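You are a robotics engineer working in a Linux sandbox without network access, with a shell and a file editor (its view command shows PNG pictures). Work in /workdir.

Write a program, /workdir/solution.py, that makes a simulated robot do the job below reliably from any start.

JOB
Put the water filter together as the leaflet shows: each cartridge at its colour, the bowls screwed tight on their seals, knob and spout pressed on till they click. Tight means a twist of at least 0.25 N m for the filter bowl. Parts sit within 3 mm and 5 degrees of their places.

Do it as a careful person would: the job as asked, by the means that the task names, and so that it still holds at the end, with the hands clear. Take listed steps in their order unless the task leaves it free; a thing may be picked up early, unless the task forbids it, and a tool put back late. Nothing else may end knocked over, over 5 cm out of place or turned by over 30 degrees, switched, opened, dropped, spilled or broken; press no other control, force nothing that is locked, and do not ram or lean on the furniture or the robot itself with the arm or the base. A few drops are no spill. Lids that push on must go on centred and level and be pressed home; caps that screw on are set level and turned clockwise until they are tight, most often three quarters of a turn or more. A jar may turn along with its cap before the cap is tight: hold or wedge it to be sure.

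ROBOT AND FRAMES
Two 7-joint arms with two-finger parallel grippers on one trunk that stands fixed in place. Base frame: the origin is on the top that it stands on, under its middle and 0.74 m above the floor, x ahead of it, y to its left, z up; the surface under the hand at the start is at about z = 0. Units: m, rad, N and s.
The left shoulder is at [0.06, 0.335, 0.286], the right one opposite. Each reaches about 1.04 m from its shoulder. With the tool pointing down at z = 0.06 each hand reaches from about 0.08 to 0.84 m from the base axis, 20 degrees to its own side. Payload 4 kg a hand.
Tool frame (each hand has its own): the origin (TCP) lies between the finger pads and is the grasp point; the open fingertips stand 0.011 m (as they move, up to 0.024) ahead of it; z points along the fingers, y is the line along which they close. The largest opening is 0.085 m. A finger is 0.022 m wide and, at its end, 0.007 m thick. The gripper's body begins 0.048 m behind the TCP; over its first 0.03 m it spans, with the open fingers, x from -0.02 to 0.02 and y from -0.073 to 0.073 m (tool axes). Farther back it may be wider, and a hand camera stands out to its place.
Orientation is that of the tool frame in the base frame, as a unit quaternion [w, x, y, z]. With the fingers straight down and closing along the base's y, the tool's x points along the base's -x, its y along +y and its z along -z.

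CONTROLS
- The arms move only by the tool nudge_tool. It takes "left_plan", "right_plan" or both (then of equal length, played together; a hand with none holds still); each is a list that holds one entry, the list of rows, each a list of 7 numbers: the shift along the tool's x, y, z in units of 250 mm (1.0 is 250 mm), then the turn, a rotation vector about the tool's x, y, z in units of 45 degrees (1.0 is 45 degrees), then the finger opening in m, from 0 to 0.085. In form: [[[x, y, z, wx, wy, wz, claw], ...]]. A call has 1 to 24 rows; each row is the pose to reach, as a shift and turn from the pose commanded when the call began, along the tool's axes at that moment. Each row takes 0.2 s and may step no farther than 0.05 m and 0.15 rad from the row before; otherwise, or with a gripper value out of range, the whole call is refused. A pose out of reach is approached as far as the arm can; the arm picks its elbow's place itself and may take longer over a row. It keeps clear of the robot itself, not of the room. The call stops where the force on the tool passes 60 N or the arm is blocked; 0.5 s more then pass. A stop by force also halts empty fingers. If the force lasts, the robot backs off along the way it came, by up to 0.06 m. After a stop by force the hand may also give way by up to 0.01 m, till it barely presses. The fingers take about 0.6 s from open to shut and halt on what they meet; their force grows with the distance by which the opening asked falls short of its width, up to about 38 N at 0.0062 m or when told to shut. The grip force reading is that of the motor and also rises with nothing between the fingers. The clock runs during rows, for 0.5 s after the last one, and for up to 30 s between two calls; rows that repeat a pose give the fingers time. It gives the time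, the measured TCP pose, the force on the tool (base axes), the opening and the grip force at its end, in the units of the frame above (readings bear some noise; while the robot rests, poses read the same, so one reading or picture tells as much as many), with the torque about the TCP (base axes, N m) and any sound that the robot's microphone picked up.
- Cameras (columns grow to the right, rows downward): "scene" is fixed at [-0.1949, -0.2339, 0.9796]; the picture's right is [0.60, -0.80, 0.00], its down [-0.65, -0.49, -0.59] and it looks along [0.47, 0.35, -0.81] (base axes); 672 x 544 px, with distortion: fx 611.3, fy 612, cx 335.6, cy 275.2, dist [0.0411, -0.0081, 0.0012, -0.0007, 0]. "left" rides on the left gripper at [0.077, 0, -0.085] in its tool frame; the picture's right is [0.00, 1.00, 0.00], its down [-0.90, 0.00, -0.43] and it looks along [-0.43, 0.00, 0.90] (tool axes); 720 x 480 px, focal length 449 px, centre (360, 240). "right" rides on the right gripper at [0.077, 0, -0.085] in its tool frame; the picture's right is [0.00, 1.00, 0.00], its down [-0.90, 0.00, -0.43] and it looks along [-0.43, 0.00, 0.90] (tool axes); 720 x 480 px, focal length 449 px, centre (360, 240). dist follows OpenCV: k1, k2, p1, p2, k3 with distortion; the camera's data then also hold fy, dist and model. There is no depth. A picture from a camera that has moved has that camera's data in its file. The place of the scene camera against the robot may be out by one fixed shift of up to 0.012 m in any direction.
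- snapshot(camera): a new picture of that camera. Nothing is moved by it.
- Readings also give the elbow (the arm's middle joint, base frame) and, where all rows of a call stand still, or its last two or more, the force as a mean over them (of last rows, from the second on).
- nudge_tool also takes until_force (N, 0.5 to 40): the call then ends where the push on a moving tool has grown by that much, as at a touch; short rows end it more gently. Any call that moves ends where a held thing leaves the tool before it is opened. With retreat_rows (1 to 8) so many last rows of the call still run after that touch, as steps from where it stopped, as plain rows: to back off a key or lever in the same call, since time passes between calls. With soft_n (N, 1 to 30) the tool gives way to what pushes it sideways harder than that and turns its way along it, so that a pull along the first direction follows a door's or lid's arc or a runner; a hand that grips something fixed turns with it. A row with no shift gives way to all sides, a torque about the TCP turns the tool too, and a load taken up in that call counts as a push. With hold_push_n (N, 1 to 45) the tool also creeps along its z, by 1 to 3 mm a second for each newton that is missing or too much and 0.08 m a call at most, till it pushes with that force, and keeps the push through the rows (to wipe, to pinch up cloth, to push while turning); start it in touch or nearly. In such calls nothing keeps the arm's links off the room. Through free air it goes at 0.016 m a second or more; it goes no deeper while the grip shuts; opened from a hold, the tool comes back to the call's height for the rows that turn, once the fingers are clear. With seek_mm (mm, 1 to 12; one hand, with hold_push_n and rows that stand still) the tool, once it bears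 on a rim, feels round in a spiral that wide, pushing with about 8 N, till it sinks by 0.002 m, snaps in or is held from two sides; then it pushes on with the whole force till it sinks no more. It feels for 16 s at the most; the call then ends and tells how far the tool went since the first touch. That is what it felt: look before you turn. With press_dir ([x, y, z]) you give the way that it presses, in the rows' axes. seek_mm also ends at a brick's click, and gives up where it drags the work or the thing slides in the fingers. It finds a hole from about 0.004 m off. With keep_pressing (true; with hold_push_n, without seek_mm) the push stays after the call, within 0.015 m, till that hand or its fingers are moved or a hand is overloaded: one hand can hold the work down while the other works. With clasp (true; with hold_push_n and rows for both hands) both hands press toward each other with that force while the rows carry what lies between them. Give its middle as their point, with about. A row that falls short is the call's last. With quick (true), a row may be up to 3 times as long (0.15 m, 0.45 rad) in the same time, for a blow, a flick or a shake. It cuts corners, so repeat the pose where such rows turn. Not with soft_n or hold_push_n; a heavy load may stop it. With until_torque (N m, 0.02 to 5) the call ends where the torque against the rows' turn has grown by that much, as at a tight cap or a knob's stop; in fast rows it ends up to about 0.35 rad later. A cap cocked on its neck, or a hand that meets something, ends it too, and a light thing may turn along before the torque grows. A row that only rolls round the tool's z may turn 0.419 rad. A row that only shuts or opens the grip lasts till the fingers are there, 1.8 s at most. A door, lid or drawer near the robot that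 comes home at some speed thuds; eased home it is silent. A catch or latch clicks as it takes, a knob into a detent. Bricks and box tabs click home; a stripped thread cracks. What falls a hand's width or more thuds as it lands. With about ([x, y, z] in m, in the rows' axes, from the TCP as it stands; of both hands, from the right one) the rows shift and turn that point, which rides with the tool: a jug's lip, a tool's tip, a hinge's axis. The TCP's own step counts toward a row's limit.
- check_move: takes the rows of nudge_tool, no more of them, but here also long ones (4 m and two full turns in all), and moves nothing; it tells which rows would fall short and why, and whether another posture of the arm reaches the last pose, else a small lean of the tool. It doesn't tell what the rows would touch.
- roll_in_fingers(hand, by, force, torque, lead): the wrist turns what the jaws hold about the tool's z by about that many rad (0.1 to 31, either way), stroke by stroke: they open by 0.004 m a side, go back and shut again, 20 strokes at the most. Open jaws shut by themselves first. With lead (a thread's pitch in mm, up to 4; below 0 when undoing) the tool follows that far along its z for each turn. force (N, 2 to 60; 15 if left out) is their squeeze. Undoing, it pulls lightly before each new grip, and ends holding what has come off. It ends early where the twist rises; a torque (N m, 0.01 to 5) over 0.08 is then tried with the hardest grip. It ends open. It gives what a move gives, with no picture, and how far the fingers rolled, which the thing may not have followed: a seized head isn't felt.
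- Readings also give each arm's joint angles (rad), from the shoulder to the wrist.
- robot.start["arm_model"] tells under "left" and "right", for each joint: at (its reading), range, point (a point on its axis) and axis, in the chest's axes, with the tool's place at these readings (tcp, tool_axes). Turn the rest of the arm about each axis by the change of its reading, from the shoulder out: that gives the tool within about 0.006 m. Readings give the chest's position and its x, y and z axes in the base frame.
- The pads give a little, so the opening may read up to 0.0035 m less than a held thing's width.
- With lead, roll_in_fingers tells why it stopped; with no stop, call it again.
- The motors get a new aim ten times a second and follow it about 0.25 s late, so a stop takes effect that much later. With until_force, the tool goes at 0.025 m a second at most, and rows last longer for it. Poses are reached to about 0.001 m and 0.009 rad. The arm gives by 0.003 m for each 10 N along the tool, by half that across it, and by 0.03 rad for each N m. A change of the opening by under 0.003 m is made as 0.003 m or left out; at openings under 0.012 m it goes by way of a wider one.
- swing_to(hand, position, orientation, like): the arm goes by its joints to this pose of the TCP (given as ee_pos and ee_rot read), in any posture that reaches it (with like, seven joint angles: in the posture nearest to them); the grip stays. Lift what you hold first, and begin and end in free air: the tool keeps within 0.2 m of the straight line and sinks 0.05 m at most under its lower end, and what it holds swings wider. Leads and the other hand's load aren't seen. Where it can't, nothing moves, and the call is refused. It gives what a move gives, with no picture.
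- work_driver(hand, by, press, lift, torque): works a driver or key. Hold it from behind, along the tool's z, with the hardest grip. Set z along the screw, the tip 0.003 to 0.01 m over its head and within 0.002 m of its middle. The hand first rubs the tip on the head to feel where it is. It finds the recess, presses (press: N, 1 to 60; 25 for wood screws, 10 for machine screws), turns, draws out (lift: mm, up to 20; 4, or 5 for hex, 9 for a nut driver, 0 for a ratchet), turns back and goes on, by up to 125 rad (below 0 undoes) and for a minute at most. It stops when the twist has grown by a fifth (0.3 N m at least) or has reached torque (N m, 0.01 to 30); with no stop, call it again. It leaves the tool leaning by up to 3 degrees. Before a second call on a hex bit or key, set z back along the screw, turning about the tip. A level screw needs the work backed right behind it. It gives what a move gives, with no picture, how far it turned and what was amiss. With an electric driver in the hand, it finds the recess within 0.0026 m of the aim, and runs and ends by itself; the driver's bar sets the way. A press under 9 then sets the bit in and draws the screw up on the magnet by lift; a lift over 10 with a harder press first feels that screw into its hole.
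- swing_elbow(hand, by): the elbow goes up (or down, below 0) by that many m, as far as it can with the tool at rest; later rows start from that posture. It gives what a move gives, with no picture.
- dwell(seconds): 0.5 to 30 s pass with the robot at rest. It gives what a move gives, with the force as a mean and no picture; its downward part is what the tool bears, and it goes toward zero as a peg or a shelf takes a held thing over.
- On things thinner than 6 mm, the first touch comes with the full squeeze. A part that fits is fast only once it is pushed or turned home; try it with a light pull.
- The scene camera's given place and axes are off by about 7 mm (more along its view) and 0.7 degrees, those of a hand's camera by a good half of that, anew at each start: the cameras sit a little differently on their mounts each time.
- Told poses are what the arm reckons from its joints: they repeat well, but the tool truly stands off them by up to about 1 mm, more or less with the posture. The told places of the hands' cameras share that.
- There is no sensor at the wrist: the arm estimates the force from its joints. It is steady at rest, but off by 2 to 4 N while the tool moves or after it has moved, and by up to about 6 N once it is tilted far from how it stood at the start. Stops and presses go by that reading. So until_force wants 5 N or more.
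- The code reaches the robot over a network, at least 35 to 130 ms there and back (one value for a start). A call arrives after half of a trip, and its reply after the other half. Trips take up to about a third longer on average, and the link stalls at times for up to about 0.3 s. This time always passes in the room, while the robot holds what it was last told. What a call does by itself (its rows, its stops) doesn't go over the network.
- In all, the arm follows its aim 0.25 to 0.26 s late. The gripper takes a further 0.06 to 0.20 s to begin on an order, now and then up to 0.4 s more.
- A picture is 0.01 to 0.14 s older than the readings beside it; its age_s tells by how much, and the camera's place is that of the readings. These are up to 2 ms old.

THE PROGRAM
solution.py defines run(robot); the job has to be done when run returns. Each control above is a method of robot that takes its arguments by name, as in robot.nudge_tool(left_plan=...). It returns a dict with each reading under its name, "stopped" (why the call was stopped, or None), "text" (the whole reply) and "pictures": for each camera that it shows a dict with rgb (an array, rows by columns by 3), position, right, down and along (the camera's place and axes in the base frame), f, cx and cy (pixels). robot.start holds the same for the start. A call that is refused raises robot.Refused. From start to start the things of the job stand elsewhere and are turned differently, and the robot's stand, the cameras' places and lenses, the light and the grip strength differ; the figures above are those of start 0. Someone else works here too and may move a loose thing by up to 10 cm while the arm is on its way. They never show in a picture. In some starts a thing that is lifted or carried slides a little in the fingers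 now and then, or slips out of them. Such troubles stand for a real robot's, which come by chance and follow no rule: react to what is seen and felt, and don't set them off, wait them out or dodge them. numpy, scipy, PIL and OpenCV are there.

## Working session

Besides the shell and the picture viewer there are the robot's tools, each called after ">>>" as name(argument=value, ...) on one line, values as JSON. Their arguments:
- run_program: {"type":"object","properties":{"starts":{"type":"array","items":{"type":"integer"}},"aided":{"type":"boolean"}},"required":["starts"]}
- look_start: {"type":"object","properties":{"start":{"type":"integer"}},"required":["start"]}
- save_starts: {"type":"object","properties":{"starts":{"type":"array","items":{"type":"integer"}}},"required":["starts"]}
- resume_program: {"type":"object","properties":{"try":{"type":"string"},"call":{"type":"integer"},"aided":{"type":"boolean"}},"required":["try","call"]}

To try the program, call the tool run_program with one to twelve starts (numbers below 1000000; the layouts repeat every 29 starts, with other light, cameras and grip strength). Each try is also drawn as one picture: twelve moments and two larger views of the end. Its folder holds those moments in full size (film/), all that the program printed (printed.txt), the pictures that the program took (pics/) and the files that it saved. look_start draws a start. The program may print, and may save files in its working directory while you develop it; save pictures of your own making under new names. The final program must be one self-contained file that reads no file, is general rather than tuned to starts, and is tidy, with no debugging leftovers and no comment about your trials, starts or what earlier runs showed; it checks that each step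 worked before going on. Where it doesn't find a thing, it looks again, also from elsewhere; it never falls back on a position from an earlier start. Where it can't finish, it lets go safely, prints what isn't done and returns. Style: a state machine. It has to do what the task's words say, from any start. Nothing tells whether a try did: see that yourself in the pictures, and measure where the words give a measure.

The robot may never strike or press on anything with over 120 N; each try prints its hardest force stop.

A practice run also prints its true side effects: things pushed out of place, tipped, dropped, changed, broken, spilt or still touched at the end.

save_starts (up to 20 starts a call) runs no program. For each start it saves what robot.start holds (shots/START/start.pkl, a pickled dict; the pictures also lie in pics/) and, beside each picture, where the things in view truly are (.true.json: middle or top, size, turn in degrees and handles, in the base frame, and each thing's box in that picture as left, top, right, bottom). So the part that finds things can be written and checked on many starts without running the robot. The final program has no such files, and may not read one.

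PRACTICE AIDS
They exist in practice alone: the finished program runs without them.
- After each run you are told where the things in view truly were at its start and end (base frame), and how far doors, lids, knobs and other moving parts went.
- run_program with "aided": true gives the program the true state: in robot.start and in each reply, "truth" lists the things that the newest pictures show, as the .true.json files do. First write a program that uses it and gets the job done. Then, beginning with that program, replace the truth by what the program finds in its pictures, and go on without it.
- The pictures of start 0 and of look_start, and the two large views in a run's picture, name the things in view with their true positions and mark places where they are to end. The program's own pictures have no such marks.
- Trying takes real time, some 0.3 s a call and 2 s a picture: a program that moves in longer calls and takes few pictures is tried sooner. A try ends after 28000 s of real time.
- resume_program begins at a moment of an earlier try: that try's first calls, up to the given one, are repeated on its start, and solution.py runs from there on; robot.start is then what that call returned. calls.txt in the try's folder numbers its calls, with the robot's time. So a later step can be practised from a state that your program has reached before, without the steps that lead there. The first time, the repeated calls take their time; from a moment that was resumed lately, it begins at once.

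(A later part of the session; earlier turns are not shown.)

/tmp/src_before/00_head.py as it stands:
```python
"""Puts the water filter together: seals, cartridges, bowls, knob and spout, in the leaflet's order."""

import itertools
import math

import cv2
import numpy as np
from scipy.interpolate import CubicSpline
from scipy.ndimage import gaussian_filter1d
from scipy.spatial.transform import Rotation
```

```bash
cd /workdir; cat src/00_head.py src/40_things.py src/45_finding.py
```

```text
"""Puts the water filter together: seals, cartridges, bowls, knob and spout, in the leaflet's order."""

import contextlib
import itertools
import math

import cv2
import numpy as np
from scipy.interpolate import CubicSpline
from scipy.ndimage import gaussian_filter1d
from scipy.spatial.transform import Rotation

# ---------------------------------------------------------------- the things
# The head's frame stands under its middle neck, x toward the tap end, y toward its back. The board's stands under
# its middle boss, x toward the spout's holder. A part's stands at the end that goes onto the head, z upward.

NECKS = [np.array([x, 0.0, 0.0]) for x in (-0.088, 0.0, 0.088)]
STEM, SOCKET = np.array([0.175, -0.027, 0.0]), np.array([0.1751, 0.018, 0.0])
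BOSSES, HOLDER = [np.array([x, 0.0, 0.0]) for x in (-0.08, 0.0, 0.08)], np.array([0.154, 0.0, 0.0])
DECK, BOARD_TOP, SHOULDER = 0.034, 0.008, 0.02
BOARD_END = np.array([-0.118, 0.0, 0.0])
IN_HOLDER = pose(HOLDER + 0.0215 * UP, lean(0.033)) @ pose(-0.01 * UP)
TABLE = Block(pose(), [-2.0, -2.0, -0.5], [2.0, 2.0, 0.0])


def disc(place, radius, height, count=32):
    return Turned([(radius, 0.0), (radius, height), (0.0, height)], count, creases=(1,), only=(1,), place=place)


def neck_rims(creases):
    return [Turned([(0.0222, 0.05), (0.0203, 0.05), (0.0203, DECK)], 48, creases, (1,), neck) for neck in NECKS]


HEAD_BODY = [rectangle((-0.134, -0.0475), (0.214, 0.0475), 0.025, spacing=0.025)]
HEAD_CIRCLES = neck_rims((1,)) + [disc(STEM, 0.012, 0.042), disc(SOCKET, 0.0106, 0.056)]
HEAD_STAGES = [(neck_rims(()), "bright", 0.012), (neck_rims(()), "bright", 0.006), (neck_rims((1,)), "bright", 0.003),
               (HEAD_CIRCLES, None, 0.0012), (HEAD_CIRCLES, None, 0.001)]
BOARD_EDGES = [rectangle((-0.118, -0.036), (0.182, 0.036), BOARD_TOP)]
LEAFLET_FACE = [(-0.21, 0, 0.265), (-0.21, -0.0965, 0), (0.21, -0.0965, 0), (0.21, 0, 0.265)]
LEAFLET_EDGES = [Border(LEAFLET_FACE, 0.03, (0, 1, 2))]


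def post(frame, place, radius, height, foot=0.0):
    return Rod(carry(frame, place + foot * UP), carry(frame, place + height * UP), radius)


def head_solids(head):
    return [Block(head, [-0.134, -0.0475, 0.0], [0.214, 0.0475, DECK]),
            Block(head, [-0.156, -0.012, 0.0], [0.236, 0.012, 0.007]),
            Rod(carry(head, [-0.104, 0.04, 0.017]), carry(head, [-0.104, 0.066, 0.017]), 0.007),
            post(head, STEM, 0.012, 0.042), post(head, STEM, 0.0035, 0.053), post(head, SOCKET, 0.0106, 0.056)
            ] + [post(head, neck, *size) for neck in NECKS for size in ((0.0225, 0.05), (0.005, 0.06))]


def board_solids(board):
    return [Block(board, [-0.118, -0.036, 0.0], [0.182, 0.036, BOARD_TOP]), post(board, HOLDER, 0.01, 0.032)
            ] + [post(board, boss, *size) for boss in BOSSES for size in ((0.0256, SHOULDER), (0.0212, 0.025))]


def leaflet_solids(leaflet):
    """The two leaves of the folded card."""
    return [Block(leaflet @ pose([0.0, side * 0.0965, 0.0], turn([side * 0.349, 0.0, 0.0])),
                  [-0.215, -0.008, 0.0], [0.215, 0.008, 0.287]) for side in (-1, 1)]


class Kind:
    """A kind of part: its size, its looks and the ways it can rest on a flat top."""

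    def __init__(self, name, layer, radius, length, outline, details=()):
        self.name, self.layer, self.radius, self.length = name, layer, radius, length
        self.outline, self.details = list(outline), list(details) or list(outline)
        self.rough = [cylinder(radius, length, 12)]
        self.middle, self.gap = length / 2 * UP, 0.004
        self.core = np.outer(np.linspace(0.15, 0.85, 5), length * UP)
        self.rods = [(np.zeros(3), length * UP, radius)]
        self.rests = np.concatenate([pose(self.middle)[None], self.lying(12, np.pi)]) @ pose(-self.middle)
        self.stagings = np.concatenate([self.rests[:1], self.lying(6) @ pose(-self.middle)])

    def lying(self, count, sweep=2 * np.pi):
        """Poses of the part's middle as it lies on its side, x upward."""
        return pose(self.radius * UP, spin(np.arange(count) * sweep / count) @ lean(-np.pi / 2))

    def stages(self, reach):
        """How to fit the part from that far off: by its colour where it has only one, else by all its edges at once."""
        coarse = (self.outline, self.layer) if self.layer in ("red", "blue") else (self.details, None)
        return [(*coarse, reach), (*coarse, max(reach / 2.5, 0.002)),
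                (self.details, None, 0.0015), (self.details, None, 0.001)]

    def solids(self, frame):
        return [Rod(carry(frame, a), carry(frame, b), radius) for a, b, radius in self.rods]

    def balls(self):
        """Balls that fill the part."""
        return np.array([[*point, radius] for a, b, radius in self.rods for point in
                         np.linspace(a + 0.7 * radius * unit(b - a), b - 0.7 * radius * unit(b - a), 4)])

    def lowest(self, frame):
        balls = self.balls()
        return np.min(carry(frame, balls[:, :3])[:, 2] - balls[:, 3])


class SealKind(Kind):
    WALL = 0.0268

    def __init__(self):
        section = [(0.0244, 0.005), (0.0244, 0.0), (0.0293, 0.0), (0.0293, 0.005), (0.0244, 0.005), (0.0244, 0.0)]
        super().__init__("seal", "red", 0.0293, 0.005, [Turned(section, 48, only=(1, 2, 3, 4))])
        self.rough, self.gap = [Turned(section, 12, only=(1, 2, 3, 4))], 0.002
        corners = self.WALL * axis(spin(np.arange(13) * np.pi / 6), 0) + self.middle
        self.core, self.rods = corners[1:], [(a, b, 0.0026) for a, b in zip(corners, corners[1:])]
        tilts = np.concatenate([np.eye(3)[None], spin(np.arange(8) * np.pi / 4) @ lean(0.35)])
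        self.rests = pose(self.middle, tilts) @ pose(-self.middle)
        self.stagings = self.rests[:1]

    def balls(self):
        return np.column_stack([self.core, np.full(len(self.core), 0.003)])


class SpoutKind(Kind):
    """The spout; its gooseneck reaches out along x. The tube mirrors the table but for a bright streak."""

    def __init__(self):
        bend = np.array([(0, 52), (0, 67), (0, 82), (0, 97), (0, 112), (0.4, 121), (4, 132), (11.2, 140), (20.6, 145),
                         (31, 146.6), (42, 146.3), (52.9, 142), (59.6, 132), (60.5, 121), (60.5, 105)]) / 1000
        line = np.insert(CubicSpline(np.arange(len(bend)), bend)(np.linspace(0, len(bend) - 1, 43)), 1, 0.0, axis=1)
        boss = Turned([(0.0, 0.0205), (0.0087, 0.0205), (0.0087, 0.045), (0.0037, 0.0505)], 24)
        streak = Tube(np.vstack([0.003 * UP, 0.027 * UP, line[::3]]), 0.002)
        super().__init__("spout", "streak", 0.0085, 0.151, [streak], [Tube(line, 0.0037), boss])
        self.rough, self.core, self.middle, self.gap = [streak], line[::6], line[8], 0.002
        self.rods = [(np.zeros(3), 0.0205 * UP, 0.004), (0.0205 * UP, 0.05 * UP, 0.0085)]
        self.rods += [(line[a], line[b], 0.0045) for a, b in itertools.pairwise((0, 15, 21, 27, 33, 37, 42))]
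        self.rests = np.concatenate([self.lying(48) @ pose([-0.0025, 0, 0], lean(-0.05) @ spin(side * np.pi / 2))
                                     for side in (-1, 1)]) @ pose(-self.middle)
        self.stagings = self.rests[::8]


def cartridge_kind(colour):
    """A cartridge is the same at both ends: a bore with a bevel, and a white collar."""
    end = np.array([(0.0, 3.0), (5.5, 3.0), (8.4, 0.0), (17.0, 0.0), (18.0, 1.6), (18.0, 8.6), (17.7, 20.0)]) / 1000
    creases = (1, 2, 3, 10, 11, 12) + (() if colour == "white" else (4, 5, 8, 9))
    body = Turned(np.vstack([end, end[::-1] * [1, -1] + [0.0, 0.104]]), 32, creases)
    layer = "green" if colour == "green" else "grey"
    return Kind(f"{colour} cartridge", layer, 0.018, 0.104, [cylinder(0.0177, 0.104)], [body])


SEAL, SPOUT = SealKind(), SpoutKind()
CARTRIDGES = {colour: cartridge_kind(colour) for colour in ("white", "green", "black")}
KNOB_PROFILE = [(0.0, 0.0), (0.0135, 0.0), (0.0135, 0.023), (0.012, 0.025), (0.0, 0.025)]
KNOB = Kind("knob", "blue", 0.0137, 0.025, [Turned(KNOB_PROFILE)], [Turned(KNOB_PROFILE, creases=(1, 3))])
BOWL_OUTSIDE = Turned([(0.0, 0.0), (0.029, 0.0), (0.029, 0.012), (0.0275, 0.015), (0.0275, 0.072), (0.0281, 0.074),
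                       (0.0281, 0.1025), (0.0225, 0.107), (0.0, 0.107)])
BOWL_INSIDE = Turned([(0.0, 0.0), (0.0244, 0.0), (0.0244, 0.099), (0.019, 0.104), (0.0, 0.104)],
                     creases=(1,), clear=True)
BOWL = Kind("bowl", "grey", 0.0285, 0.107, [cylinder(0.026, 0.107)], [BOWL_OUTSIDE, BOWL_INSIDE])

# ---------------------------------------------------------------- finding things

FLAT_PLAY = [0.01, 0.01, 0.0005, 0.0, 0.0, 0.05]


def pooled(views, layer, outlines, frames, gap, solids=()):
    """The contrast of outlines over all views, and how many whole outlines' worth of them is in sight."""
    match, shown = np.sum([contrast(view, view.clear(solids), layer, outlines, frames, gap) for view in views], axis=0)
    return match / np.maximum(shown, 1e-6), shown


def find_head(views):
    """The head is a white body with a green neck; its other circles tell which way round it lies."""
    found = []
    for view in views:
        green = (view.layers["green"] * view.clear() > 0.5).astype(np.uint8)
        _, _, stats, centres = cv2.connectedComponentsWithStats(green)
        spots = view.at_height(centres[1:][stats[1:, cv2.CC_STAT_AREA] > 100], 0.042) * [1, 1, 0]
        if not len(spots):
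            continue
        necks = pose(spots[:, None, None], spin(np.arange(90)[:, None] * np.pi / 45))
        frames = (necks @ pose(-np.array(NECKS))).reshape(-1, 4, 4)
        match, shown = contrast(view, view.clear(), "grey", HEAD_BODY, frames, 0.014)
        for frame in frames[np.argsort(-match)[:8]][np.sort(-match)[:8] < -0.5]:
            frame, share = fit([view], HEAD_STAGES, frame, FLAT_PLAY)
            found.append((share * contrast(view, view.clear(), "grey", HEAD_BODY, frame[None], 0.014)[0][0], frame))
    merit, head = max(found, key=lambda item: item[0], default=(0.0, None))
    return head if merit > 0.5 else None


def neck_colours(views, head):
    """The neck that shows each cartridge's colour, or None where the pictures don't tell."""
    green, light = np.zeros((2, len(NECKS)))
    ring = 0.009 * axis(spin(np.arange(8) * np.pi / 4), 0) + 0.042 * UP
    for view in views:
        pixels = view.project(carry(head, np.array(NECKS)[:, None] + ring))
        if sample(view.clear(), pixels).min() > 0.99:
            green += sample(view.layers["green"], pixels).mean(axis=1)
            light += sample(view.light, pixels).mean(axis=1)
    if green.max() < 0.3:
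        return None
    black, white = sorted(set(range(len(NECKS))) - {green.argmax()}, key=lambda i: light[i])
    return {"white": NECKS[white], "green": NECKS[green.argmax()], "black": NECKS[black]}


def find_leaflet(views, head):
    """The leaflet stands behind the head and faces it."""
    x, y, yaw = np.meshgrid(np.arange(-0.16, 0.25, 0.015), np.arange(0.14, 0.36, 0.012), np.arange(-0.5, 0.51, 0.06))
    frames = head @ pose(np.column_stack([x.ravel(), y.ravel(), 0 * x.ravel()]), spin(yaw.ravel()))
    match, shown = pooled(views, "grey", LEAFLET_EDGES, frames, 0.012, head_solids(head)[:1])
    best = np.argmax(match * shown / (shown + 0.3))
    stages = [(LEAFLET_EDGES, "grey", reach) for reach in (0.02, 0.01)]
    return fit(views, stages, frames[best], FLAT_PLAY)[0] if match[best] > 0.5 and shown[best] > 0.3 else None


def fit_board(views, board, solids=(), reach=0.004):
    stages = [(BOARD_EDGES, "bright", wide) for wide in (reach, reach / 2) if wide > 0.004]
    stages += [(BOARD_EDGES, None, close) for close in (0.004, 0.002, 0.0015)]
    return fit(views, stages, board, [reach, reach / 2, 0.0, 0.0, 0.0, 5 * reach], solids)


def hangs(view, board, height):
    """Whether a view shows the board lifted by that much at its holder, and not flat."""
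    lifted = board @ pose(BOARD_END, lean(-height / norm(HOLDER - BOARD_END))) @ pose(-BOARD_END)
    return fit_board([view], lifted)[1] > max(fit_board([view], board)[1] + 0.15, 0.55)


def find_board(views, seals):
    """The board lies under the row of seals, and its edges tell at which end the holder is."""
    found = []
    for first, second in itertools.permutations([origin(seal) * [1, 1, 0] for seal in seals], 2):
        for a, b in itertools.combinations(BOSSES, 2):
            if abs(norm(second - first) - norm(b - a)) < 0.006:
                board = pose(first, spin(heading(second - first))) @ pose(-a)
                held = sum(min(norm(origin(inverse(board) @ seal)[:2] - boss[:2]) for boss in BOSSES) < 0.006
                           for seal in seals)
                found.append((held + fit_board(views, board)[1], board))
    return max(found, key=lambda item: item[0], default=(0.0, None))[1]


def guesses(view, kind, floors, solids):
    """Rough poses in which a part would explain what the view shows, the likeliest first."""
    clear = view.clear(solids)
    scale = view.focal / view.camera[2, 3]
    mask = (view.layers[kind.layer] > 0.5).astype(np.uint8)
    wide = cv2.distanceTransform(mask, cv2.DIST_L2, 3) > 0.05 * scale
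    mask[(cv2.distanceTransform(1 - wide.astype(np.uint8), cv2.DIST_L2, 3) < 0.055 * scale) | (clear == 0)] = 0
    nearness = cv2.distanceTransform(1 - mask, cv2.DIST_L2, 3) / scale
    step = max(round(kind.gap * scale), 2)
    seeds = step * np.argwhere(nearness[::step, ::step] < (kind.radius if kind is SEAL else 0.002))[:, ::-1]
    covered = np.where(clear > 0, ramp(nearness, 0.004, 0.0), 0.6).astype(np.float32)
    frames = []
    for rest in (raised(rest, floor) for floor in floors for rest in kind.rests):
        shifts = view.at_height(seeds, carry(rest, kind.middle)[2]) * [1, 1, 0]
        cover = sample(covered, view.project(carry(rest, kind.core) + shifts[:, None])).mean(axis=1)
        frames.append(shifted(rest, shifts[cover > 0.55]))
    frames = np.concatenate(frames)
    frames = frames[::len(frames) // 12000 + 1]
    if len(frames):
        match, shown = contrast(view, clear, kind.layer, kind.rough, frames, 1.25 * kind.gap)
        merit = match / np.maximum(shown, 0.7)
        while merit.max() > 0.3:
            best = frames[merit.argmax()]
            near = norm(carry(frames, kind.middle) - carry(best, kind.middle)) < max(kind.radius, 0.025)
            merit[near & (np.abs(slant(frames) - slant(best)) < 1.0)] = 0.0
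            yield best


def fit_about(views, stages, frame, pivot, play, solids=()):
    """Fits a part whose play is given along and about the axes of another frame, the pivot."""
    to_part = inverse(pivot) @ frame

    def placed(outline):
        def seen(eyes):
            points, outward, stretch = outline(carry(inverse(to_part), eyes))
            return carry(to_part, points), outward @ to_part[:3, :3].T, stretch @ to_part[:3, :3].T
        return seen

    stages = [([placed(outline) for outline in outlines], layer, reach) for outlines, layer, reach in stages]
    pivot, share = fit(views, stages, pivot, play, solids)
    return pivot @ to_part, share


def refit(views, kind, frame, reach, solids=(), resting=False):
    """Fits a part near a pose. One that is resting can only shift and turn on what bears it."""
    play = [reach, reach, 0.0, 0.0, 0.0, 0.2] if resting else [reach] * 3 + [20 * reach] * 3
    return fit_about(views, kind.stages(reach), frame, pose(carry(frame, kind.middle)), play, solids)


def offset_from(view, kind, frame, solids):
    """How far sideways of a frame a close view shows the resting part; None if it isn't thereabouts."""
    middle, play = carry(frame, kind.middle), [0.004, 0.004, 0.001, 0.0, 0.0, 0.2]
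    seen, share = fit_about([view], kind.stages(0.004), frame, pose(middle), play, solids)
    near = share > 0.3 and norm((origin(seen) - origin(frame))[:2]) < 0.005
    return (carry(seen, kind.middle) - middle) * [1, 1, 0] if near else None


def sits(view, kind, home, solids):
    """Whether a view shows the part at its place on the head."""
    if kind is SEAL:
        frame, share = refit([view], kind, home, 0.003, solids)
    else:
        stages = [(kind.details, None, reach) for reach in (0.003, 0.002, 0.001)]
        frame, share = fit([view], stages, home, [0.002, 0.002, 0.0003, 0.02, 0.02, 0.1 * (kind is SPOUT)], solids)
    distance, angle = apart(frame, home)
    return share > 0.5 and distance < 0.0045 and (angle if kind is SPOUT else slant(frame)) < 0.1


def fit_in_hand(views, tool, kind, frame, taken):
    """Where a held part truly is. Since the hand took it, at the pose taken, it may have slid down and swung."""
    play = [0.003, 0.002, 0.003, 0.2, 0.15, 0.1] if kind is SEAL else [0.003, 0.0004, 0.003, 0.008, 0.06, 0.008]
    was_up = tool[:3, :3] @ taken[2, :3]
    ups = unit([UP, UP + was_up, was_up]) if was_up[2] < 0.9 else [UP]
    tries = [(tool, 0.0015, 0.0)]
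    for (slide, up), swing in itertools.product([(0, UP), *itertools.product((1, 2, 3), ups)], range(-2, 3)):
        pivot = shifted(tool, -0.008 * slide * up) @ pose(axes=lean(0.12 * swing))
        tries.append((pivot, 0.007, 0.05 + 0.03 * (slide + abs(swing))))
    best, merit = frame, 0.35
    for pivot, reach, doubt in tries:
        held, share = fit_about(views, kind.stages(reach), pivot @ inverse(tool) @ frame, pivot, play)
        if share - doubt > merit:
            best, merit = held, share - doubt
    return best


def in_sight(view, kind, frame, solids):
    return contrast(view, view.clear(solids), kind.layer, kind.outline, frame[None], kind.gap)[1][0]


def likeness(views, kind, frame, solids):
    """How much of a part's outline at that pose has its colour inside and not outside, from 0 to 1."""
    match, shown = np.hstack([contrast(view, view.clear(solids), kind.layer, kind.outline, frame[None], kind.gap)
                              for view in views])
    return float(match.sum() / max(shown.sum(), 1e-6) * min(shown.max() / 0.75, 1.0))


def right_shade(views, kind, frame, solids):
    """One if a white or black cartridge looks as it should, nil if not, and between if no view tells.

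    Light and shade make their sides much alike, but only the black one is darker than its own collars.
    """
    if kind not in (CARTRIDGES["white"], CARTRIDGES["black"]):
        return 1.0
    around = axis(spin(np.arange(16) * np.pi / 8), 0)
    heights = np.array([0.025, 0.04, 0.052, 0.064, 0.079, 0.002, 0.005, 0.008, 0.096, 0.099, 0.102])
    points, sides, collars = carry(frame, heights[:, None, None] * UP + kind.radius * around), [], []
    for view in views:
        pixels = view.project(points)
        facing = np.sum(around @ frame[:3, :3].T * unit(origin(view.camera) - points), axis=-1) > 0.25
        light, shown = sample(view.light, pixels), facing & (sample(view.clear(solids), pixels) > 0.99)
        if shown[:5].sum() > 3 and shown[5:].any():
            sides.append(np.median(light[:5][shown[:5]]))
            collars.append(max(np.median(ring[seen]) for ring, seen in zip(light[5:], shown[5:]) if seen.any()))
    if not sides:
        return 0.65
    ringed = np.mean(collars) - np.mean(sides) > 0.55
    return float(ringed if kind is CARTRIDGES["black"] else not ringed and np.mean(sides) > -0.5)


def turned_over(kind, frame):
    return frame @ pose(kind.length * UP, np.diag([1.0, -1.0, -1.0]))


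def hollowness(views, frame):
    """Above nil if the end of a knob at that frame shows a dark hole, below if it is plain, nil if it is hidden."""
    around, votes = KNOB.radius * axis(spin(np.arange(16) * np.pi / 8), 0), []
    for view in views:
        inner, outer = (view.project(carry(frame, share * around)) for share in (0.12, 0.75))
        if sample(view.clear(), outer).min() > 0.99 and axis(frame) @ unit(origin(frame) - origin(view.camera)) > 0.25:
            votes.append(np.median(sample(view.light, outer)) - np.median(sample(view.light, inner)) - 0.2)
    return float(np.clip(np.mean(votes), -0.2, 0.2)) if votes else 0.0


def appraise(views, kind, frame, solids, resting=True):
    """Fits a part near a pose; returns how well edges and colour bear it out, from 0 to 1, and its frame.

    A colourless part stands out only against the table.
    """
    views = [view for view in views if in_sight(view, kind, frame, solids) > 0.3]
    if not views:
        return 0.0, frame
    frame, merit = refit(views, kind, frame, 0.007, solids, resting and kind is not SEAL)
    if kind.layer not in ("grey", "streak") or kind.lowest(frame) < BOARD_TOP:
        merit += (likeness(views, kind, frame, solids) - merit) * (0.45 if kind in (BOWL, SPOUT) else 0.6)
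    if kind is KNOB:
        merit += 0.25 * (hollowness(views, frame) - hollowness(views, turned_over(kind, frame)))
    return merit * right_shade(views, kind, frame, solids), frame


def same_pose(kind, a, b):
    if kind is SPOUT:
        return norm(carry(a, kind.core) - carry(b, kind.core)).max() < 0.008
    return norm(carry(a, kind.middle) - carry(b, kind.middle)) < 0.004 and abs(axis(a) @ axis(b)) > 0.98


def candidates(views, kind, starts, solids):
    """The appraisals of a part at rough poses, either way round where its ends differ, the best first."""
    found, tried = [], []
    for start in starts:
        if not any(same_pose(kind, start, other) for other in tried):
            ends = [start, turned_over(kind, start)] if kind in (BOWL, KNOB) else [start]
            found += [appraise(views, kind, end, solids) for end in ends]
            tried += [start, found[-1][1]]
    return sorted(found, key=lambda item: -item[0])


def or_leaning(views, kind, merit, frame, solids):
    """An appraisal of a part that rests flat, unless the views fit much better with one that leans on something."""
    if sum(in_sight(view, kind, frame, solids) > 0.3 for view in views) < 2:
        return merit, frame
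    leaning = appraise(views, kind, frame, solids, resting=False)
    return leaning if leaning[0] > merit + 0.12 else (merit, frame)


def rough_poses(views, kind, solids, floor=0.0):
    floors = (floor, SHOULDER, DECK) if kind is SEAL else (floor,)
    return [guess for view in views for guess in itertools.islice(guesses(view, kind, floors, solids), 8)]


def measure(views, kind, frame, solids):
    """The merit and the pose of a part near a frame, and whether the views leave no doubt which way round it is."""
    near = [guess for guess in rough_poses(views, kind, solids)
            if norm(carry(guess, kind.middle) - carry(frame, kind.middle)) < 0.02 + kind.length / 4]
    found = candidates(views, kind, [frame] + near, solids)
    merit, frame = found[0]
    rivals = [rival for rival, other in found if axis(other) @ axis(frame) < 0.8]
    sure = kind not in (BOWL, KNOB) or all(rival < merit - 0.04 for rival in rivals)
    return (*or_leaning(views, kind, merit, frame, solids), sure)
```

```bash
cd /workdir; cat src/50_scene.py src/32_outlines.py
```

```text
# ---------------------------------------------------------------- what is known of the table

SURE, LIKELY = 0.6, 0.43
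ELBOW_ROOM = 0.1


class Part:
    """One part: where it is (None while it is lost), whether it sits on the head, and how often it gave trouble."""

    def __init__(self, kind):
        self.kind, self.frame, self.seated, self.troubles = kind, None, False, 0

    @property
    def middle(self):
        return carry(self.frame, self.kind.middle)


class Scene:
    """The things on the table. Hints are places at which a lost part may be, with their merit and its kind."""

    def __init__(self, rig):
        self.rig, self.hints = rig, []
        self.head = self.leaflet = self.board = None
        self.parts = [Part(kind) for kind in [SEAL] * 3 + list(CARTRIDGES.values()) + [BOWL] * 3 + [KNOB, SPOUT]]
        self.spout = self.parts[-1]

    def lose(self, part, place=None):
        self.hints.append((1.0, part.kind, part.middle if place is None else place))
        part.frame, part.seated = None, False

    def lost(self):
        return [part for part in self.parts if part.frame is None]

    def known(self):
        return [part for part in self.parts if part.frame is not None]

    def wall(self):
        """Whatever may stand behind the leaflet."""
        shoulders = carry(inverse(self.head), [arm.chain.shoulder for arm in self.rig.arms.values()])
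        back = max(carry(inverse(self.head), origin(self.leaflet))[1] + 0.12, shoulders[:, 1].max() + ELBOW_ROOM)
        return Block(self.head, [-1.0, back, 0.0], [1.0, back + 0.5, 1.2])

    def unknown_room(self):
        """Before the table is seen: the space above it, and a wall on each side, unless an arm already is there."""
        arms = self.rig.arms.values()
        beside = max(arm.chain.shoulder[1] for arm in arms) + ELBOW_ROOM
        walls = [Block(pose(axes=spin(bearing)), [distance, -1.0, 0.0], [distance + 0.5, 1.0, 1.2])
                 for bearing, distance in ((0.0, 0.68), (np.pi / 2, beside), (-np.pi / 2, beside))]
        return [Block(pose(), [0.1, -1.0, 0.0], [1.2, 1.0, 0.28])] + [
            wall for wall in walls if all(min(arm.hand_gap(arm.tool, [wall]), arm.link_gap(arm.joints, [wall])) > -0.015
                                          for arm in arms)]

    def solids(self, without=None):
        """All that the arms have to keep clear of."""
        if self.leaflet is None:
            return self.unknown_room()
        solids = [TABLE, self.wall()] + head_solids(self.head) + leaflet_solids(self.leaflet)
        solids += [] if self.board is None else board_solids(self.board)
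        for part in self.parts:
            if part is not without and part.frame is not None:
                solids += part.kind.solids(part.frame)
            elif part is not without:
                solids.append(Block(pose(), [-0.1, -1.0, 0.0], [1.2, 1.0, 0.06 + part.kind.length]))
        return solids

    def clutter(self, part, on_head=False):
        """What could hide a part in a picture, or pass for it."""
        on_head = on_head or part.kind is SEAL or part.frame is not None and self.over_head(part.middle)
        others = [other for other in self.known() if other is not part and other.kind is not SEAL]
        return (leaflet_solids(self.leaflet) + ([] if on_head else head_solids(self.head))
                + [solid for other in others for solid in other.kind.solids(other.frame)])

    def over_head(self, point):
        return head_solids(self.head)[0].distance(point * [1, 1, 0]) < 0.005

    def on_boss(self, seal):
        """Whether a seal lies flat round one of the board's bosses."""
        return slant(seal) < 0.14 and min(norm(carry(inverse(self.board), origin(seal)) - boss - SHOULDER * UP)
                                          for boss in BOSSES) < 0.005

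    def in_holder(self, spout):
        """Whether the spout's stem is in the holder, be it only a little way."""
        offset = carry(inverse(self.board), origin(spout)) - HOLDER
        return slant(spout) < 0.5 and norm(offset[:2]) < 0.015 and offset[2] < 0.04

    def borne(self, seal):
        """A seal's frame, lifted out of whatever it lies on."""
        frames, balls = raised(seal, np.arange(0.0, 0.005, 0.0005)), SEAL.balls()
        bearers = [TABLE] + board_solids(self.board) + head_solids(self.head)
        gaps = clearance(carry(frames, balls[:, :3]), balls[:, 3], bearers)
        return frames[np.argmax(gaps > -0.0012)]

    def update(self, views, bar=SURE):
        """Forgets the loose parts that are gone from their places in the views, and takes in those that show."""
        for part in self.known():
            if not part.seated:
                self.follow(part, views)
        kinds = dict.fromkeys(part.kind for part in self.lost() if part.kind is not SPOUT or self.board is not None)
        found = [(merit, kind, frame) for kind in kinds for merit, frame in self.finds(kind, views) if merit > LIKELY]
        for merit, kind, frame in sorted(found, key=lambda item: -item[0]):
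            waiting = [part for part in self.lost() if part.kind is kind]
            if waiting and not self.taken(kind, frame):
                if merit > bar:
                    waiting[0].frame = frame
                else:
                    self.hints.append((merit, kind, carry(frame, kind.middle)))
        if self.board is None:
            self.take_in_board(views)

    def follow(self, part, views):
        kind, clutter = part.kind, self.clutter(part)
        views = [view for view in views if in_sight(view, kind, part.frame, clutter) > 0.8]
        upright_spout = kind is SPOUT and slant(part.frame) < 0.5
        if views and not upright_spout and (before := likeness(views, kind, part.frame, clutter)) < 0.7:
            merit, frame = appraise(views, kind, part.frame, clutter)
            if merit < LIKELY:
                self.lose(part)
            elif likeness(views, kind, frame, clutter) > before + 0.15:
                part.frame = frame

    def finds(self, kind, views):
        """The merits and the frames of all that looks like such a part on the table."""
        clutter, cells = self.clutter(Part(kind), on_head=kind.layer != "grey"), self.cells()
        starts = rough_poses(views, kind, clutter)
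        if kind is KNOB and self.board is not None:
            for floor, top in ((DECK, head_solids(self.head)[0]), (BOARD_TOP, board_solids(self.board)[0])):
                starts += [start for start in rough_poses(views, kind, clutter, floor)
                           if top.distance(carry(start, kind.middle) * [1, 1, 0]) < 0.002]
        if kind is SPOUT:
            for upright in (self.board @ IN_HOLDER, self.head @ pose(SOCKET + HANDLING[SPOUT].home * UP)):
                starts += list(upright @ SPINS[::2])
        found = [(merit, frame) for merit, frame in candidates(views, kind, starts, clutter)
                 if norm((cells - carry(frame, kind.middle))[:, :2]).min() < 0.06]
        return [or_leaning(views, kind, merit, frame, clutter) if 0.3 < merit < SURE else (merit, frame)
                for merit, frame in found]

    def taken(self, kind, frame):
        """Whether a known part of the same colour already fills that place."""
        return any(norm(part.middle - carry(frame, kind.middle)) < max(kind.radius, part.kind.radius) + 0.012
                   or clearance(carry(frame, kind.core), 0.0, part.kind.solids(part.frame)) < -0.005
                   for part in self.known() if part.kind.layer == kind.layer)

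    def doubt(self):
        """A lost part may have been taken for another of its colour, so those count as lost too."""
        layers = {part.kind.layer for part in self.lost()}
        for part in self.known():
            if not part.seated and part.kind.layer in layers and part.kind not in (SEAL, SPOUT):
                self.lose(part)

    def take_in_board(self, views):
        """The spout first stands in its holder on the board, under the seals."""
        self.board = find_board(views, [part.frame for part in self.known() if part.kind is SEAL])
        if self.board is not None:
            self.spout.frame = self.board @ IN_HOLDER

    def follow_board(self, views):
        """The light board is easily shifted, and the spout goes with it."""
        clutter = self.clutter(Part(BOWL))
        board, share = fit_board(views, self.board, clutter)
        if share < 0.6:
            board, share = fit_board(views, self.board, clutter, reach=0.016)
        if share > 0.55:
            if self.in_holder(self.spout.frame):
                self.spout.frame = board @ inverse(self.board) @ self.spout.frame
            self.board = board

    def cells(self):
        """Places all over the table at which a part could be."""
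        x, y = np.meshgrid(np.arange(-0.48, 0.67, 0.06), np.arange(-0.48, 0.4, 0.06))
        cells = carry(self.head, np.column_stack([x.ravel(), y.ravel(), np.full(x.size, 0.03)]))
        reach = np.min([norm(cells - arm.chain.shoulder) for arm in self.rig.arms.values()], axis=0)
        return cells[(reach < 1.04) & (cells[:, 0] > -0.06) & (self.wall().distance(cells) > 0)]

    def free_spots(self, part, near, count):
        """Bare places on the table, round the head and near a point, where a part can be put down."""
        x, y = np.meshgrid(np.arange(-0.3, 0.46, 0.04), np.arange(-0.24, 0.13, 0.04))
        spots = carry(self.head, np.column_stack([x.ravel(), y.ravel(), 0 * x.ravel()]))
        solids = self.solids(part)[1:] + MAST + [arm.chain.pedestal() for arm in self.rig.arms.values()]
        needed = 0.03 + max(part.kind.length / 2, part.kind.radius)
        gap = clearance(spots[:, None] + 0.02 * UP, 0.0, solids, care=needed + 0.03)
        chosen = []
        for i in np.argsort(0.1 * (norm(spots - origin(self.head)) + norm(spots - near)) - gap):
            if gap[i] > needed and spots[i, 0] > 0.15 and all(norm(spots[i] - spot) > 0.1 for spot in chosen):
                chosen.append(spots[i])
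        return chosen[:count]

# ---------------------------------------------------------------- outlines
# An outline, seen from eyes (k, 1, 3) given in its own frame, returns its points, their outward directions and the
# stretch of outline that each stands for, which is nil where the point is hidden.

BATCH = 1000


class Turned:
    """A body turned about z. Its profile lists (radius, height) with the material on the left.

    The corners listed as creases show where both their faces do, or from all sides if the body is clear.
    """

    def __init__(self, profile, count=40, creases=(), only=None, place=(0.0, 0.0, 0.0), clear=False):
        self.profile, self.place, self.clear = np.array(profile, float), np.array(place, float), clear
        steps = np.diff(self.profile, axis=0)
        self.normals = unit(steps[:, ::-1] * [1, -1])
        self.radial = axis(spin((np.arange(count) + 0.5) * 2 * np.pi / count), 0)
        convex = np.sum(self.normals[:-1] * steps[1:], axis=1) < 0
        self.rims = [(i + 1, convex[i], i + 1 in creases) for i in range(len(convex)) if only is None or i + 1 in only]
        counts = np.round(norm(steps) / self.profile[:, 0].max() * count / 8).astype(int)
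        self.walls = [(i, n) for i, n in enumerate(counts) if n and abs(self.normals[i, 0]) > 0.5 and only is None]

    def __call__(self, eyes):
        eyes, pieces = eyes - self.place, []
        for i, convex, crease in self.rims:
            points = self.profile[i, 0] * self.radial + self.profile[i, 1] * UP
            faces = [across * self.radial + upward * UP for across, upward in self.normals[i - 1:i + 1]]
            first, second = (np.sum(face * (eyes - points), axis=-1) > 0 for face in faces)
            shown = (first ^ second) & convex | (first & second | self.clear) & crease
            stretch = np.cross(UP, self.radial) * 2 * np.pi * self.profile[i, 0] / len(points)
            pieces.append((points, sum(faces), stretch * shown[..., None]))
        for i, count in self.walls:
            step, (across, upward) = (self.profile[i + 1] - self.profile[i]) / count, self.normals[i]
            radii, heights = (self.profile[i] + np.outer(np.arange(count) + 0.5, step)).T[..., None]
            offset = self.profile[i] @ self.normals[i] - upward * eyes[..., 2]
            cosine = offset / (across * norm(eyes[..., :2]) + 1e-12)
            for side in (-1, 1):
                angle = heading(eyes) + side * np.arccos(np.clip(cosine, -1, 1))
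                radial = np.stack([np.cos(angle), np.sin(angle), 0 * angle], axis=-1)
                stretch = (step[0] * radial + step[1] * UP) * (np.abs(cosine) < 1)[..., None]
                pieces.append((radii * radial + heights * UP, radial * across, stretch))
        points, outward, stretch = joined(pieces)
        return points + self.place, outward, stretch


class Tube:
    """A bent tube along a line of points."""

    def __init__(self, line, radius):
        self.middles, self.steps, self.radius = (line[1:] + line[:-1]) / 2, np.diff(line, axis=0), radius

    def __call__(self, eyes):
        across = unit(np.cross(self.steps, self.middles - eyes))
        return joined([(self.middles + side * self.radius * across, side * across, self.steps) for side in (-1, 1)])


class Border:
    """The straight edges of a flat face, given by its corners."""

    def __init__(self, corners, spacing=0.012, sides=None):
        corners, pieces = np.array(corners, float), []
        for i in range(len(corners)) if sides is None else sides:
            edge = corners[(i + 1) % len(corners)] - corners[i]
            count = math.ceil(norm(edge) / spacing)
            points = corners[i] + np.outer((np.arange(count) + 0.5) / count, edge)
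            pieces.append((points[None], corners[i] + edge / 2 - corners.mean(axis=0), edge / count))
        self.piece = joined(pieces)

    def __call__(self, eyes):
        return joined([(self.piece[0] + 0 * eyes, *self.piece[1:])])


def joined(pieces):
    return tuple(np.concatenate(arrays, axis=1) for arrays in zip(*(np.broadcast_arrays(*piece) for piece in pieces)))


def cylinder(radius, length, count=40, **options):
    return Turned([(0.0, 0.0), (radius, 0.0), (radius, length), (0.0, length)], count, **options)


def rectangle(low, high, height, **options):
    return Border([(low[0], low[1], height), (high[0], low[1], height), (high[0], high[1], height),
                   (low[0], high[1], height)], **options)


def trace(view, outlines, frames):
    """Outlines at frames (k, 4, 4) in a view: their points, and those points' pixels, normals and lengths."""
    relative = inverse(view.camera) @ frames
    points, outward, stretch = joined([outline(origin(inverse(relative))[:, None]) for outline in outlines])
    seen, rotation = carry(relative, points), np.swapaxes(relative[:, :3, :3], 1, 2)
    plane = np.cross(stretch @ rotation, seen)
    plane *= np.sign(np.sum(plane * (outward @ rotation), axis=-1))[..., None]
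    lengths = norm(plane[..., :2]) * view.focal / np.maximum(seen[..., 2], 0.005) ** 2 * (seen[..., 2] > 0.02)
    return points, view.pixels(seen), unit(plane[..., :2]), lengths


def contrast(view, clear, layer, outlines, frames, gap):
    """How much of each outline has the colour inside and not outside, and how much of it is in sight, as shares."""
    if len(frames) > BATCH:
        return np.hstack([contrast(view, clear, layer, outlines, frames[i:i + BATCH], gap)
                          for i in range(0, len(frames), BATCH)])
    _, pixels, normals, lengths = trace(view, outlines, frames)
    step = normals * np.maximum(gap * view.focal / norm(origin(frames) - origin(view.camera)), 1.5)[:, None, None]
    shown = lengths * sample(clear, pixels + step) / np.maximum(lengths.sum(axis=1, keepdims=True), 1e-9)
    match = sample(view.layers[layer], pixels - step) * (1 - sample(view.layers[layer], pixels + step))
    return (shown * match).sum(axis=1), shown.sum(axis=1)


class Sighting:
    """The edges of a view within reach of an outline: those of a colour's layer, or without one, any."""

    def __init__(self, view, clear, layer, outlines, frame, reach):
        points, pixels, normals, lengths = (item[0] for item in trace(view, outlines, frame[None]))
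        shown = (lengths > 0.05) & (sample(clear, pixels) > 0.99)
        self.view, self.points, self.pixels, self.normals = view, points[shown], pixels[shown], normals[shown]
        self.weights = np.minimum(lengths[shown], 6.0) / 6.0
        self.span = max(reach * view.focal / np.median(norm(carry(frame, points) - origin(view.camera))), 2.0)
        count = round(2 * min(self.span, 60.0))
        offsets = np.arange(-count - 2, count + 3) / 2
        beside = np.multiply.outer([-1.0, 0.0, 1.0], self.normals[:, ::-1] * [1, -1])
        places = (self.pixels + beside)[:, :, None] + offsets[:, None] * self.normals[:, None]
        lines = sample(view.layers[layer] if layer else view.rgb, places).mean(axis=0)
        drop = lines[:, :-2] - lines[:, 2:]
        strength = drop / 0.06 if layer else norm(drop) / (1.5 + 0.035 * lines[:, 1:-1].mean(axis=2))
        before, here, after = strength[:, :-2], strength[:, 1:-1], strength[:, 2:]
        self.peaks = np.where((here >= before) & (here > after), here, 0.0).astype(np.float32)
        between_samples = 0.25 * (before - after) / np.minimum(before - 2 * here + after, -1e-6)
        self.offsets = offsets[2:-2] + np.clip(between_samples, -0.25, 0.25)

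    def shifts(self, frame):
        """How far each point of the outline moves outward, in pixels, when it is put at that frame."""
        return np.sum((self.view.project(carry(frame, self.points)) - self.pixels) * self.normals, axis=1)

    def strongest(self):
        """For each point, the offset of the likeliest edge, and whether there is one."""
        merit = self.peaks * (self.peaks > 1) / (1 + (self.offsets / self.span) ** 2)
        best = (np.arange(len(merit)), merit.argmax(axis=1))
        return self.offsets[best], merit[best] > 0

    def votes(self, shifts, blur):
        """How much of the outline lies on edges for each row of shifts, give or take that many pixels."""
        spread = gaussian_filter1d(ramp(self.peaks, 0.6, 2.0), 2 * blur, axis=1, mode="constant") * 5 * blur
        table = np.pad(np.tanh(1.3 * spread), ((0, 0), (1, 1))) * self.weights[:, None].astype(np.float32)
        columns = np.clip(2 * shifts + table.shape[1] / 2, 0, table.shape[1] - 1).astype(np.int32)
        return table.ravel()[columns + np.arange(len(table), dtype=np.int32) * table.shape[1]].sum(axis=1)


def moved(frame, change):
    """The frame shifted and turned by six numbers along its own axes."""
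    return frame @ pose(change[:3], turn(change[3:]))


def hunt(sightings, slopes, state):
    """The step from a state that lays most of the outlines on edges: a swarm of tries that draws ever closer."""
    weight = sum(sighting.weights.sum() for sighting in sightings)
    stiffness = sum(slope.T * sighting.weights @ slope / sighting.span ** 2
                    for sighting, slope in zip(sightings, slopes))
    chance, steps = np.random.default_rng(0), np.zeros((1, len(state)))
    for width in (0.45, 0.2, 0.12, 0.07, 0.04):
        precision = stiffness / weight * len(state) / (2 * width) ** 2 + np.eye(len(state)) / (2 * width)
        spread = np.linalg.cholesky(np.linalg.inv(precision))
        tries = np.resize(steps, (2000, len(state))) + chance.normal(size=(2000, len(state))) @ spread.T
        steps = np.vstack([steps, tries]).astype(np.float32)
        merit = sum(sighting.votes(steps @ slope.T.astype(np.float32), max(0.4 * width * sighting.span, 0.8))
                    for sighting, slope in zip(sightings, slopes))
        steps = steps[np.argsort(0.01 * weight * np.sum((state + steps) ** 2, axis=1) - merit)[:60]]
    return steps[0]


def fit(views, stages, frame, play, solids=(), calibrate=False):
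    """Lays outlines on the edges of views. Play says how far the frame may be off along and about its own axes.

    Each stage is outlines, a layer (or None) and a reach in m. Returns the frame and the share of the outline in
    sight that lies on an edge. With calibrate, the way the camera sits on its mount is fitted as well.
    """
    arm, clears = views[0].arm, [view.clear(solids) for view in views]
    play = np.append(play, [0.006] * 3 + [0.01] * 3 if calibrate else [0.0] * 6)
    basis, lens, state, share = np.diag(play)[:, play > 0], arm.lens, np.zeros(np.count_nonzero(play)), 0.0

    def placed(values):
        change = basis @ values
        arm.lens = moved(lens, change[6:])
        return moved(frame, change[:6])

    def shifts(values):
        current = placed(values)
        return np.concatenate([sighting.shifts(current) for sighting in sightings])

    def slopes():
        nearby = np.column_stack([shifts(state + 1e-3 * step) for step in np.eye(len(state))])
        return (nearby - shifts(state)[:, None]) / 1e-3

    for outlines, layer, reach in stages:
        sightings = [Sighting(view, clear, layer, outlines, placed(state), reach) for view, clear in zip(views, clears)]
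        sizes = [len(sighting.points) for sighting in sightings]
        offsets, hits = (np.concatenate(items) for items in zip(*(sighting.strongest() for sighting in sightings)))
        if hits.sum() < 8:
            return placed(0 * state), 0.0
        if layer is None and reach > 0.002:
            state = state + hunt(sightings, np.split(slopes(), np.cumsum(sizes)[:-1]), state)
            continue
        weights = np.concatenate([sighting.weights for sighting in sightings])
        scale = np.repeat([sighting.span for sighting in sightings], sizes) / 4
        for _ in range(5):
            miss, slope = shifts(state) - offsets, slopes()
            trust = weights * hits / (scale ** 2 + miss ** 2)
            curvature = slope.T * trust @ slope + np.eye(len(state))
            state = state - np.linalg.solve(curvature, slope.T @ (trust * miss) + state)
        share = np.sum(weights * hits * (np.abs(shifts(state) - offsets) < 2.5 * scale)) / weights.sum()
    return placed(state), share
```

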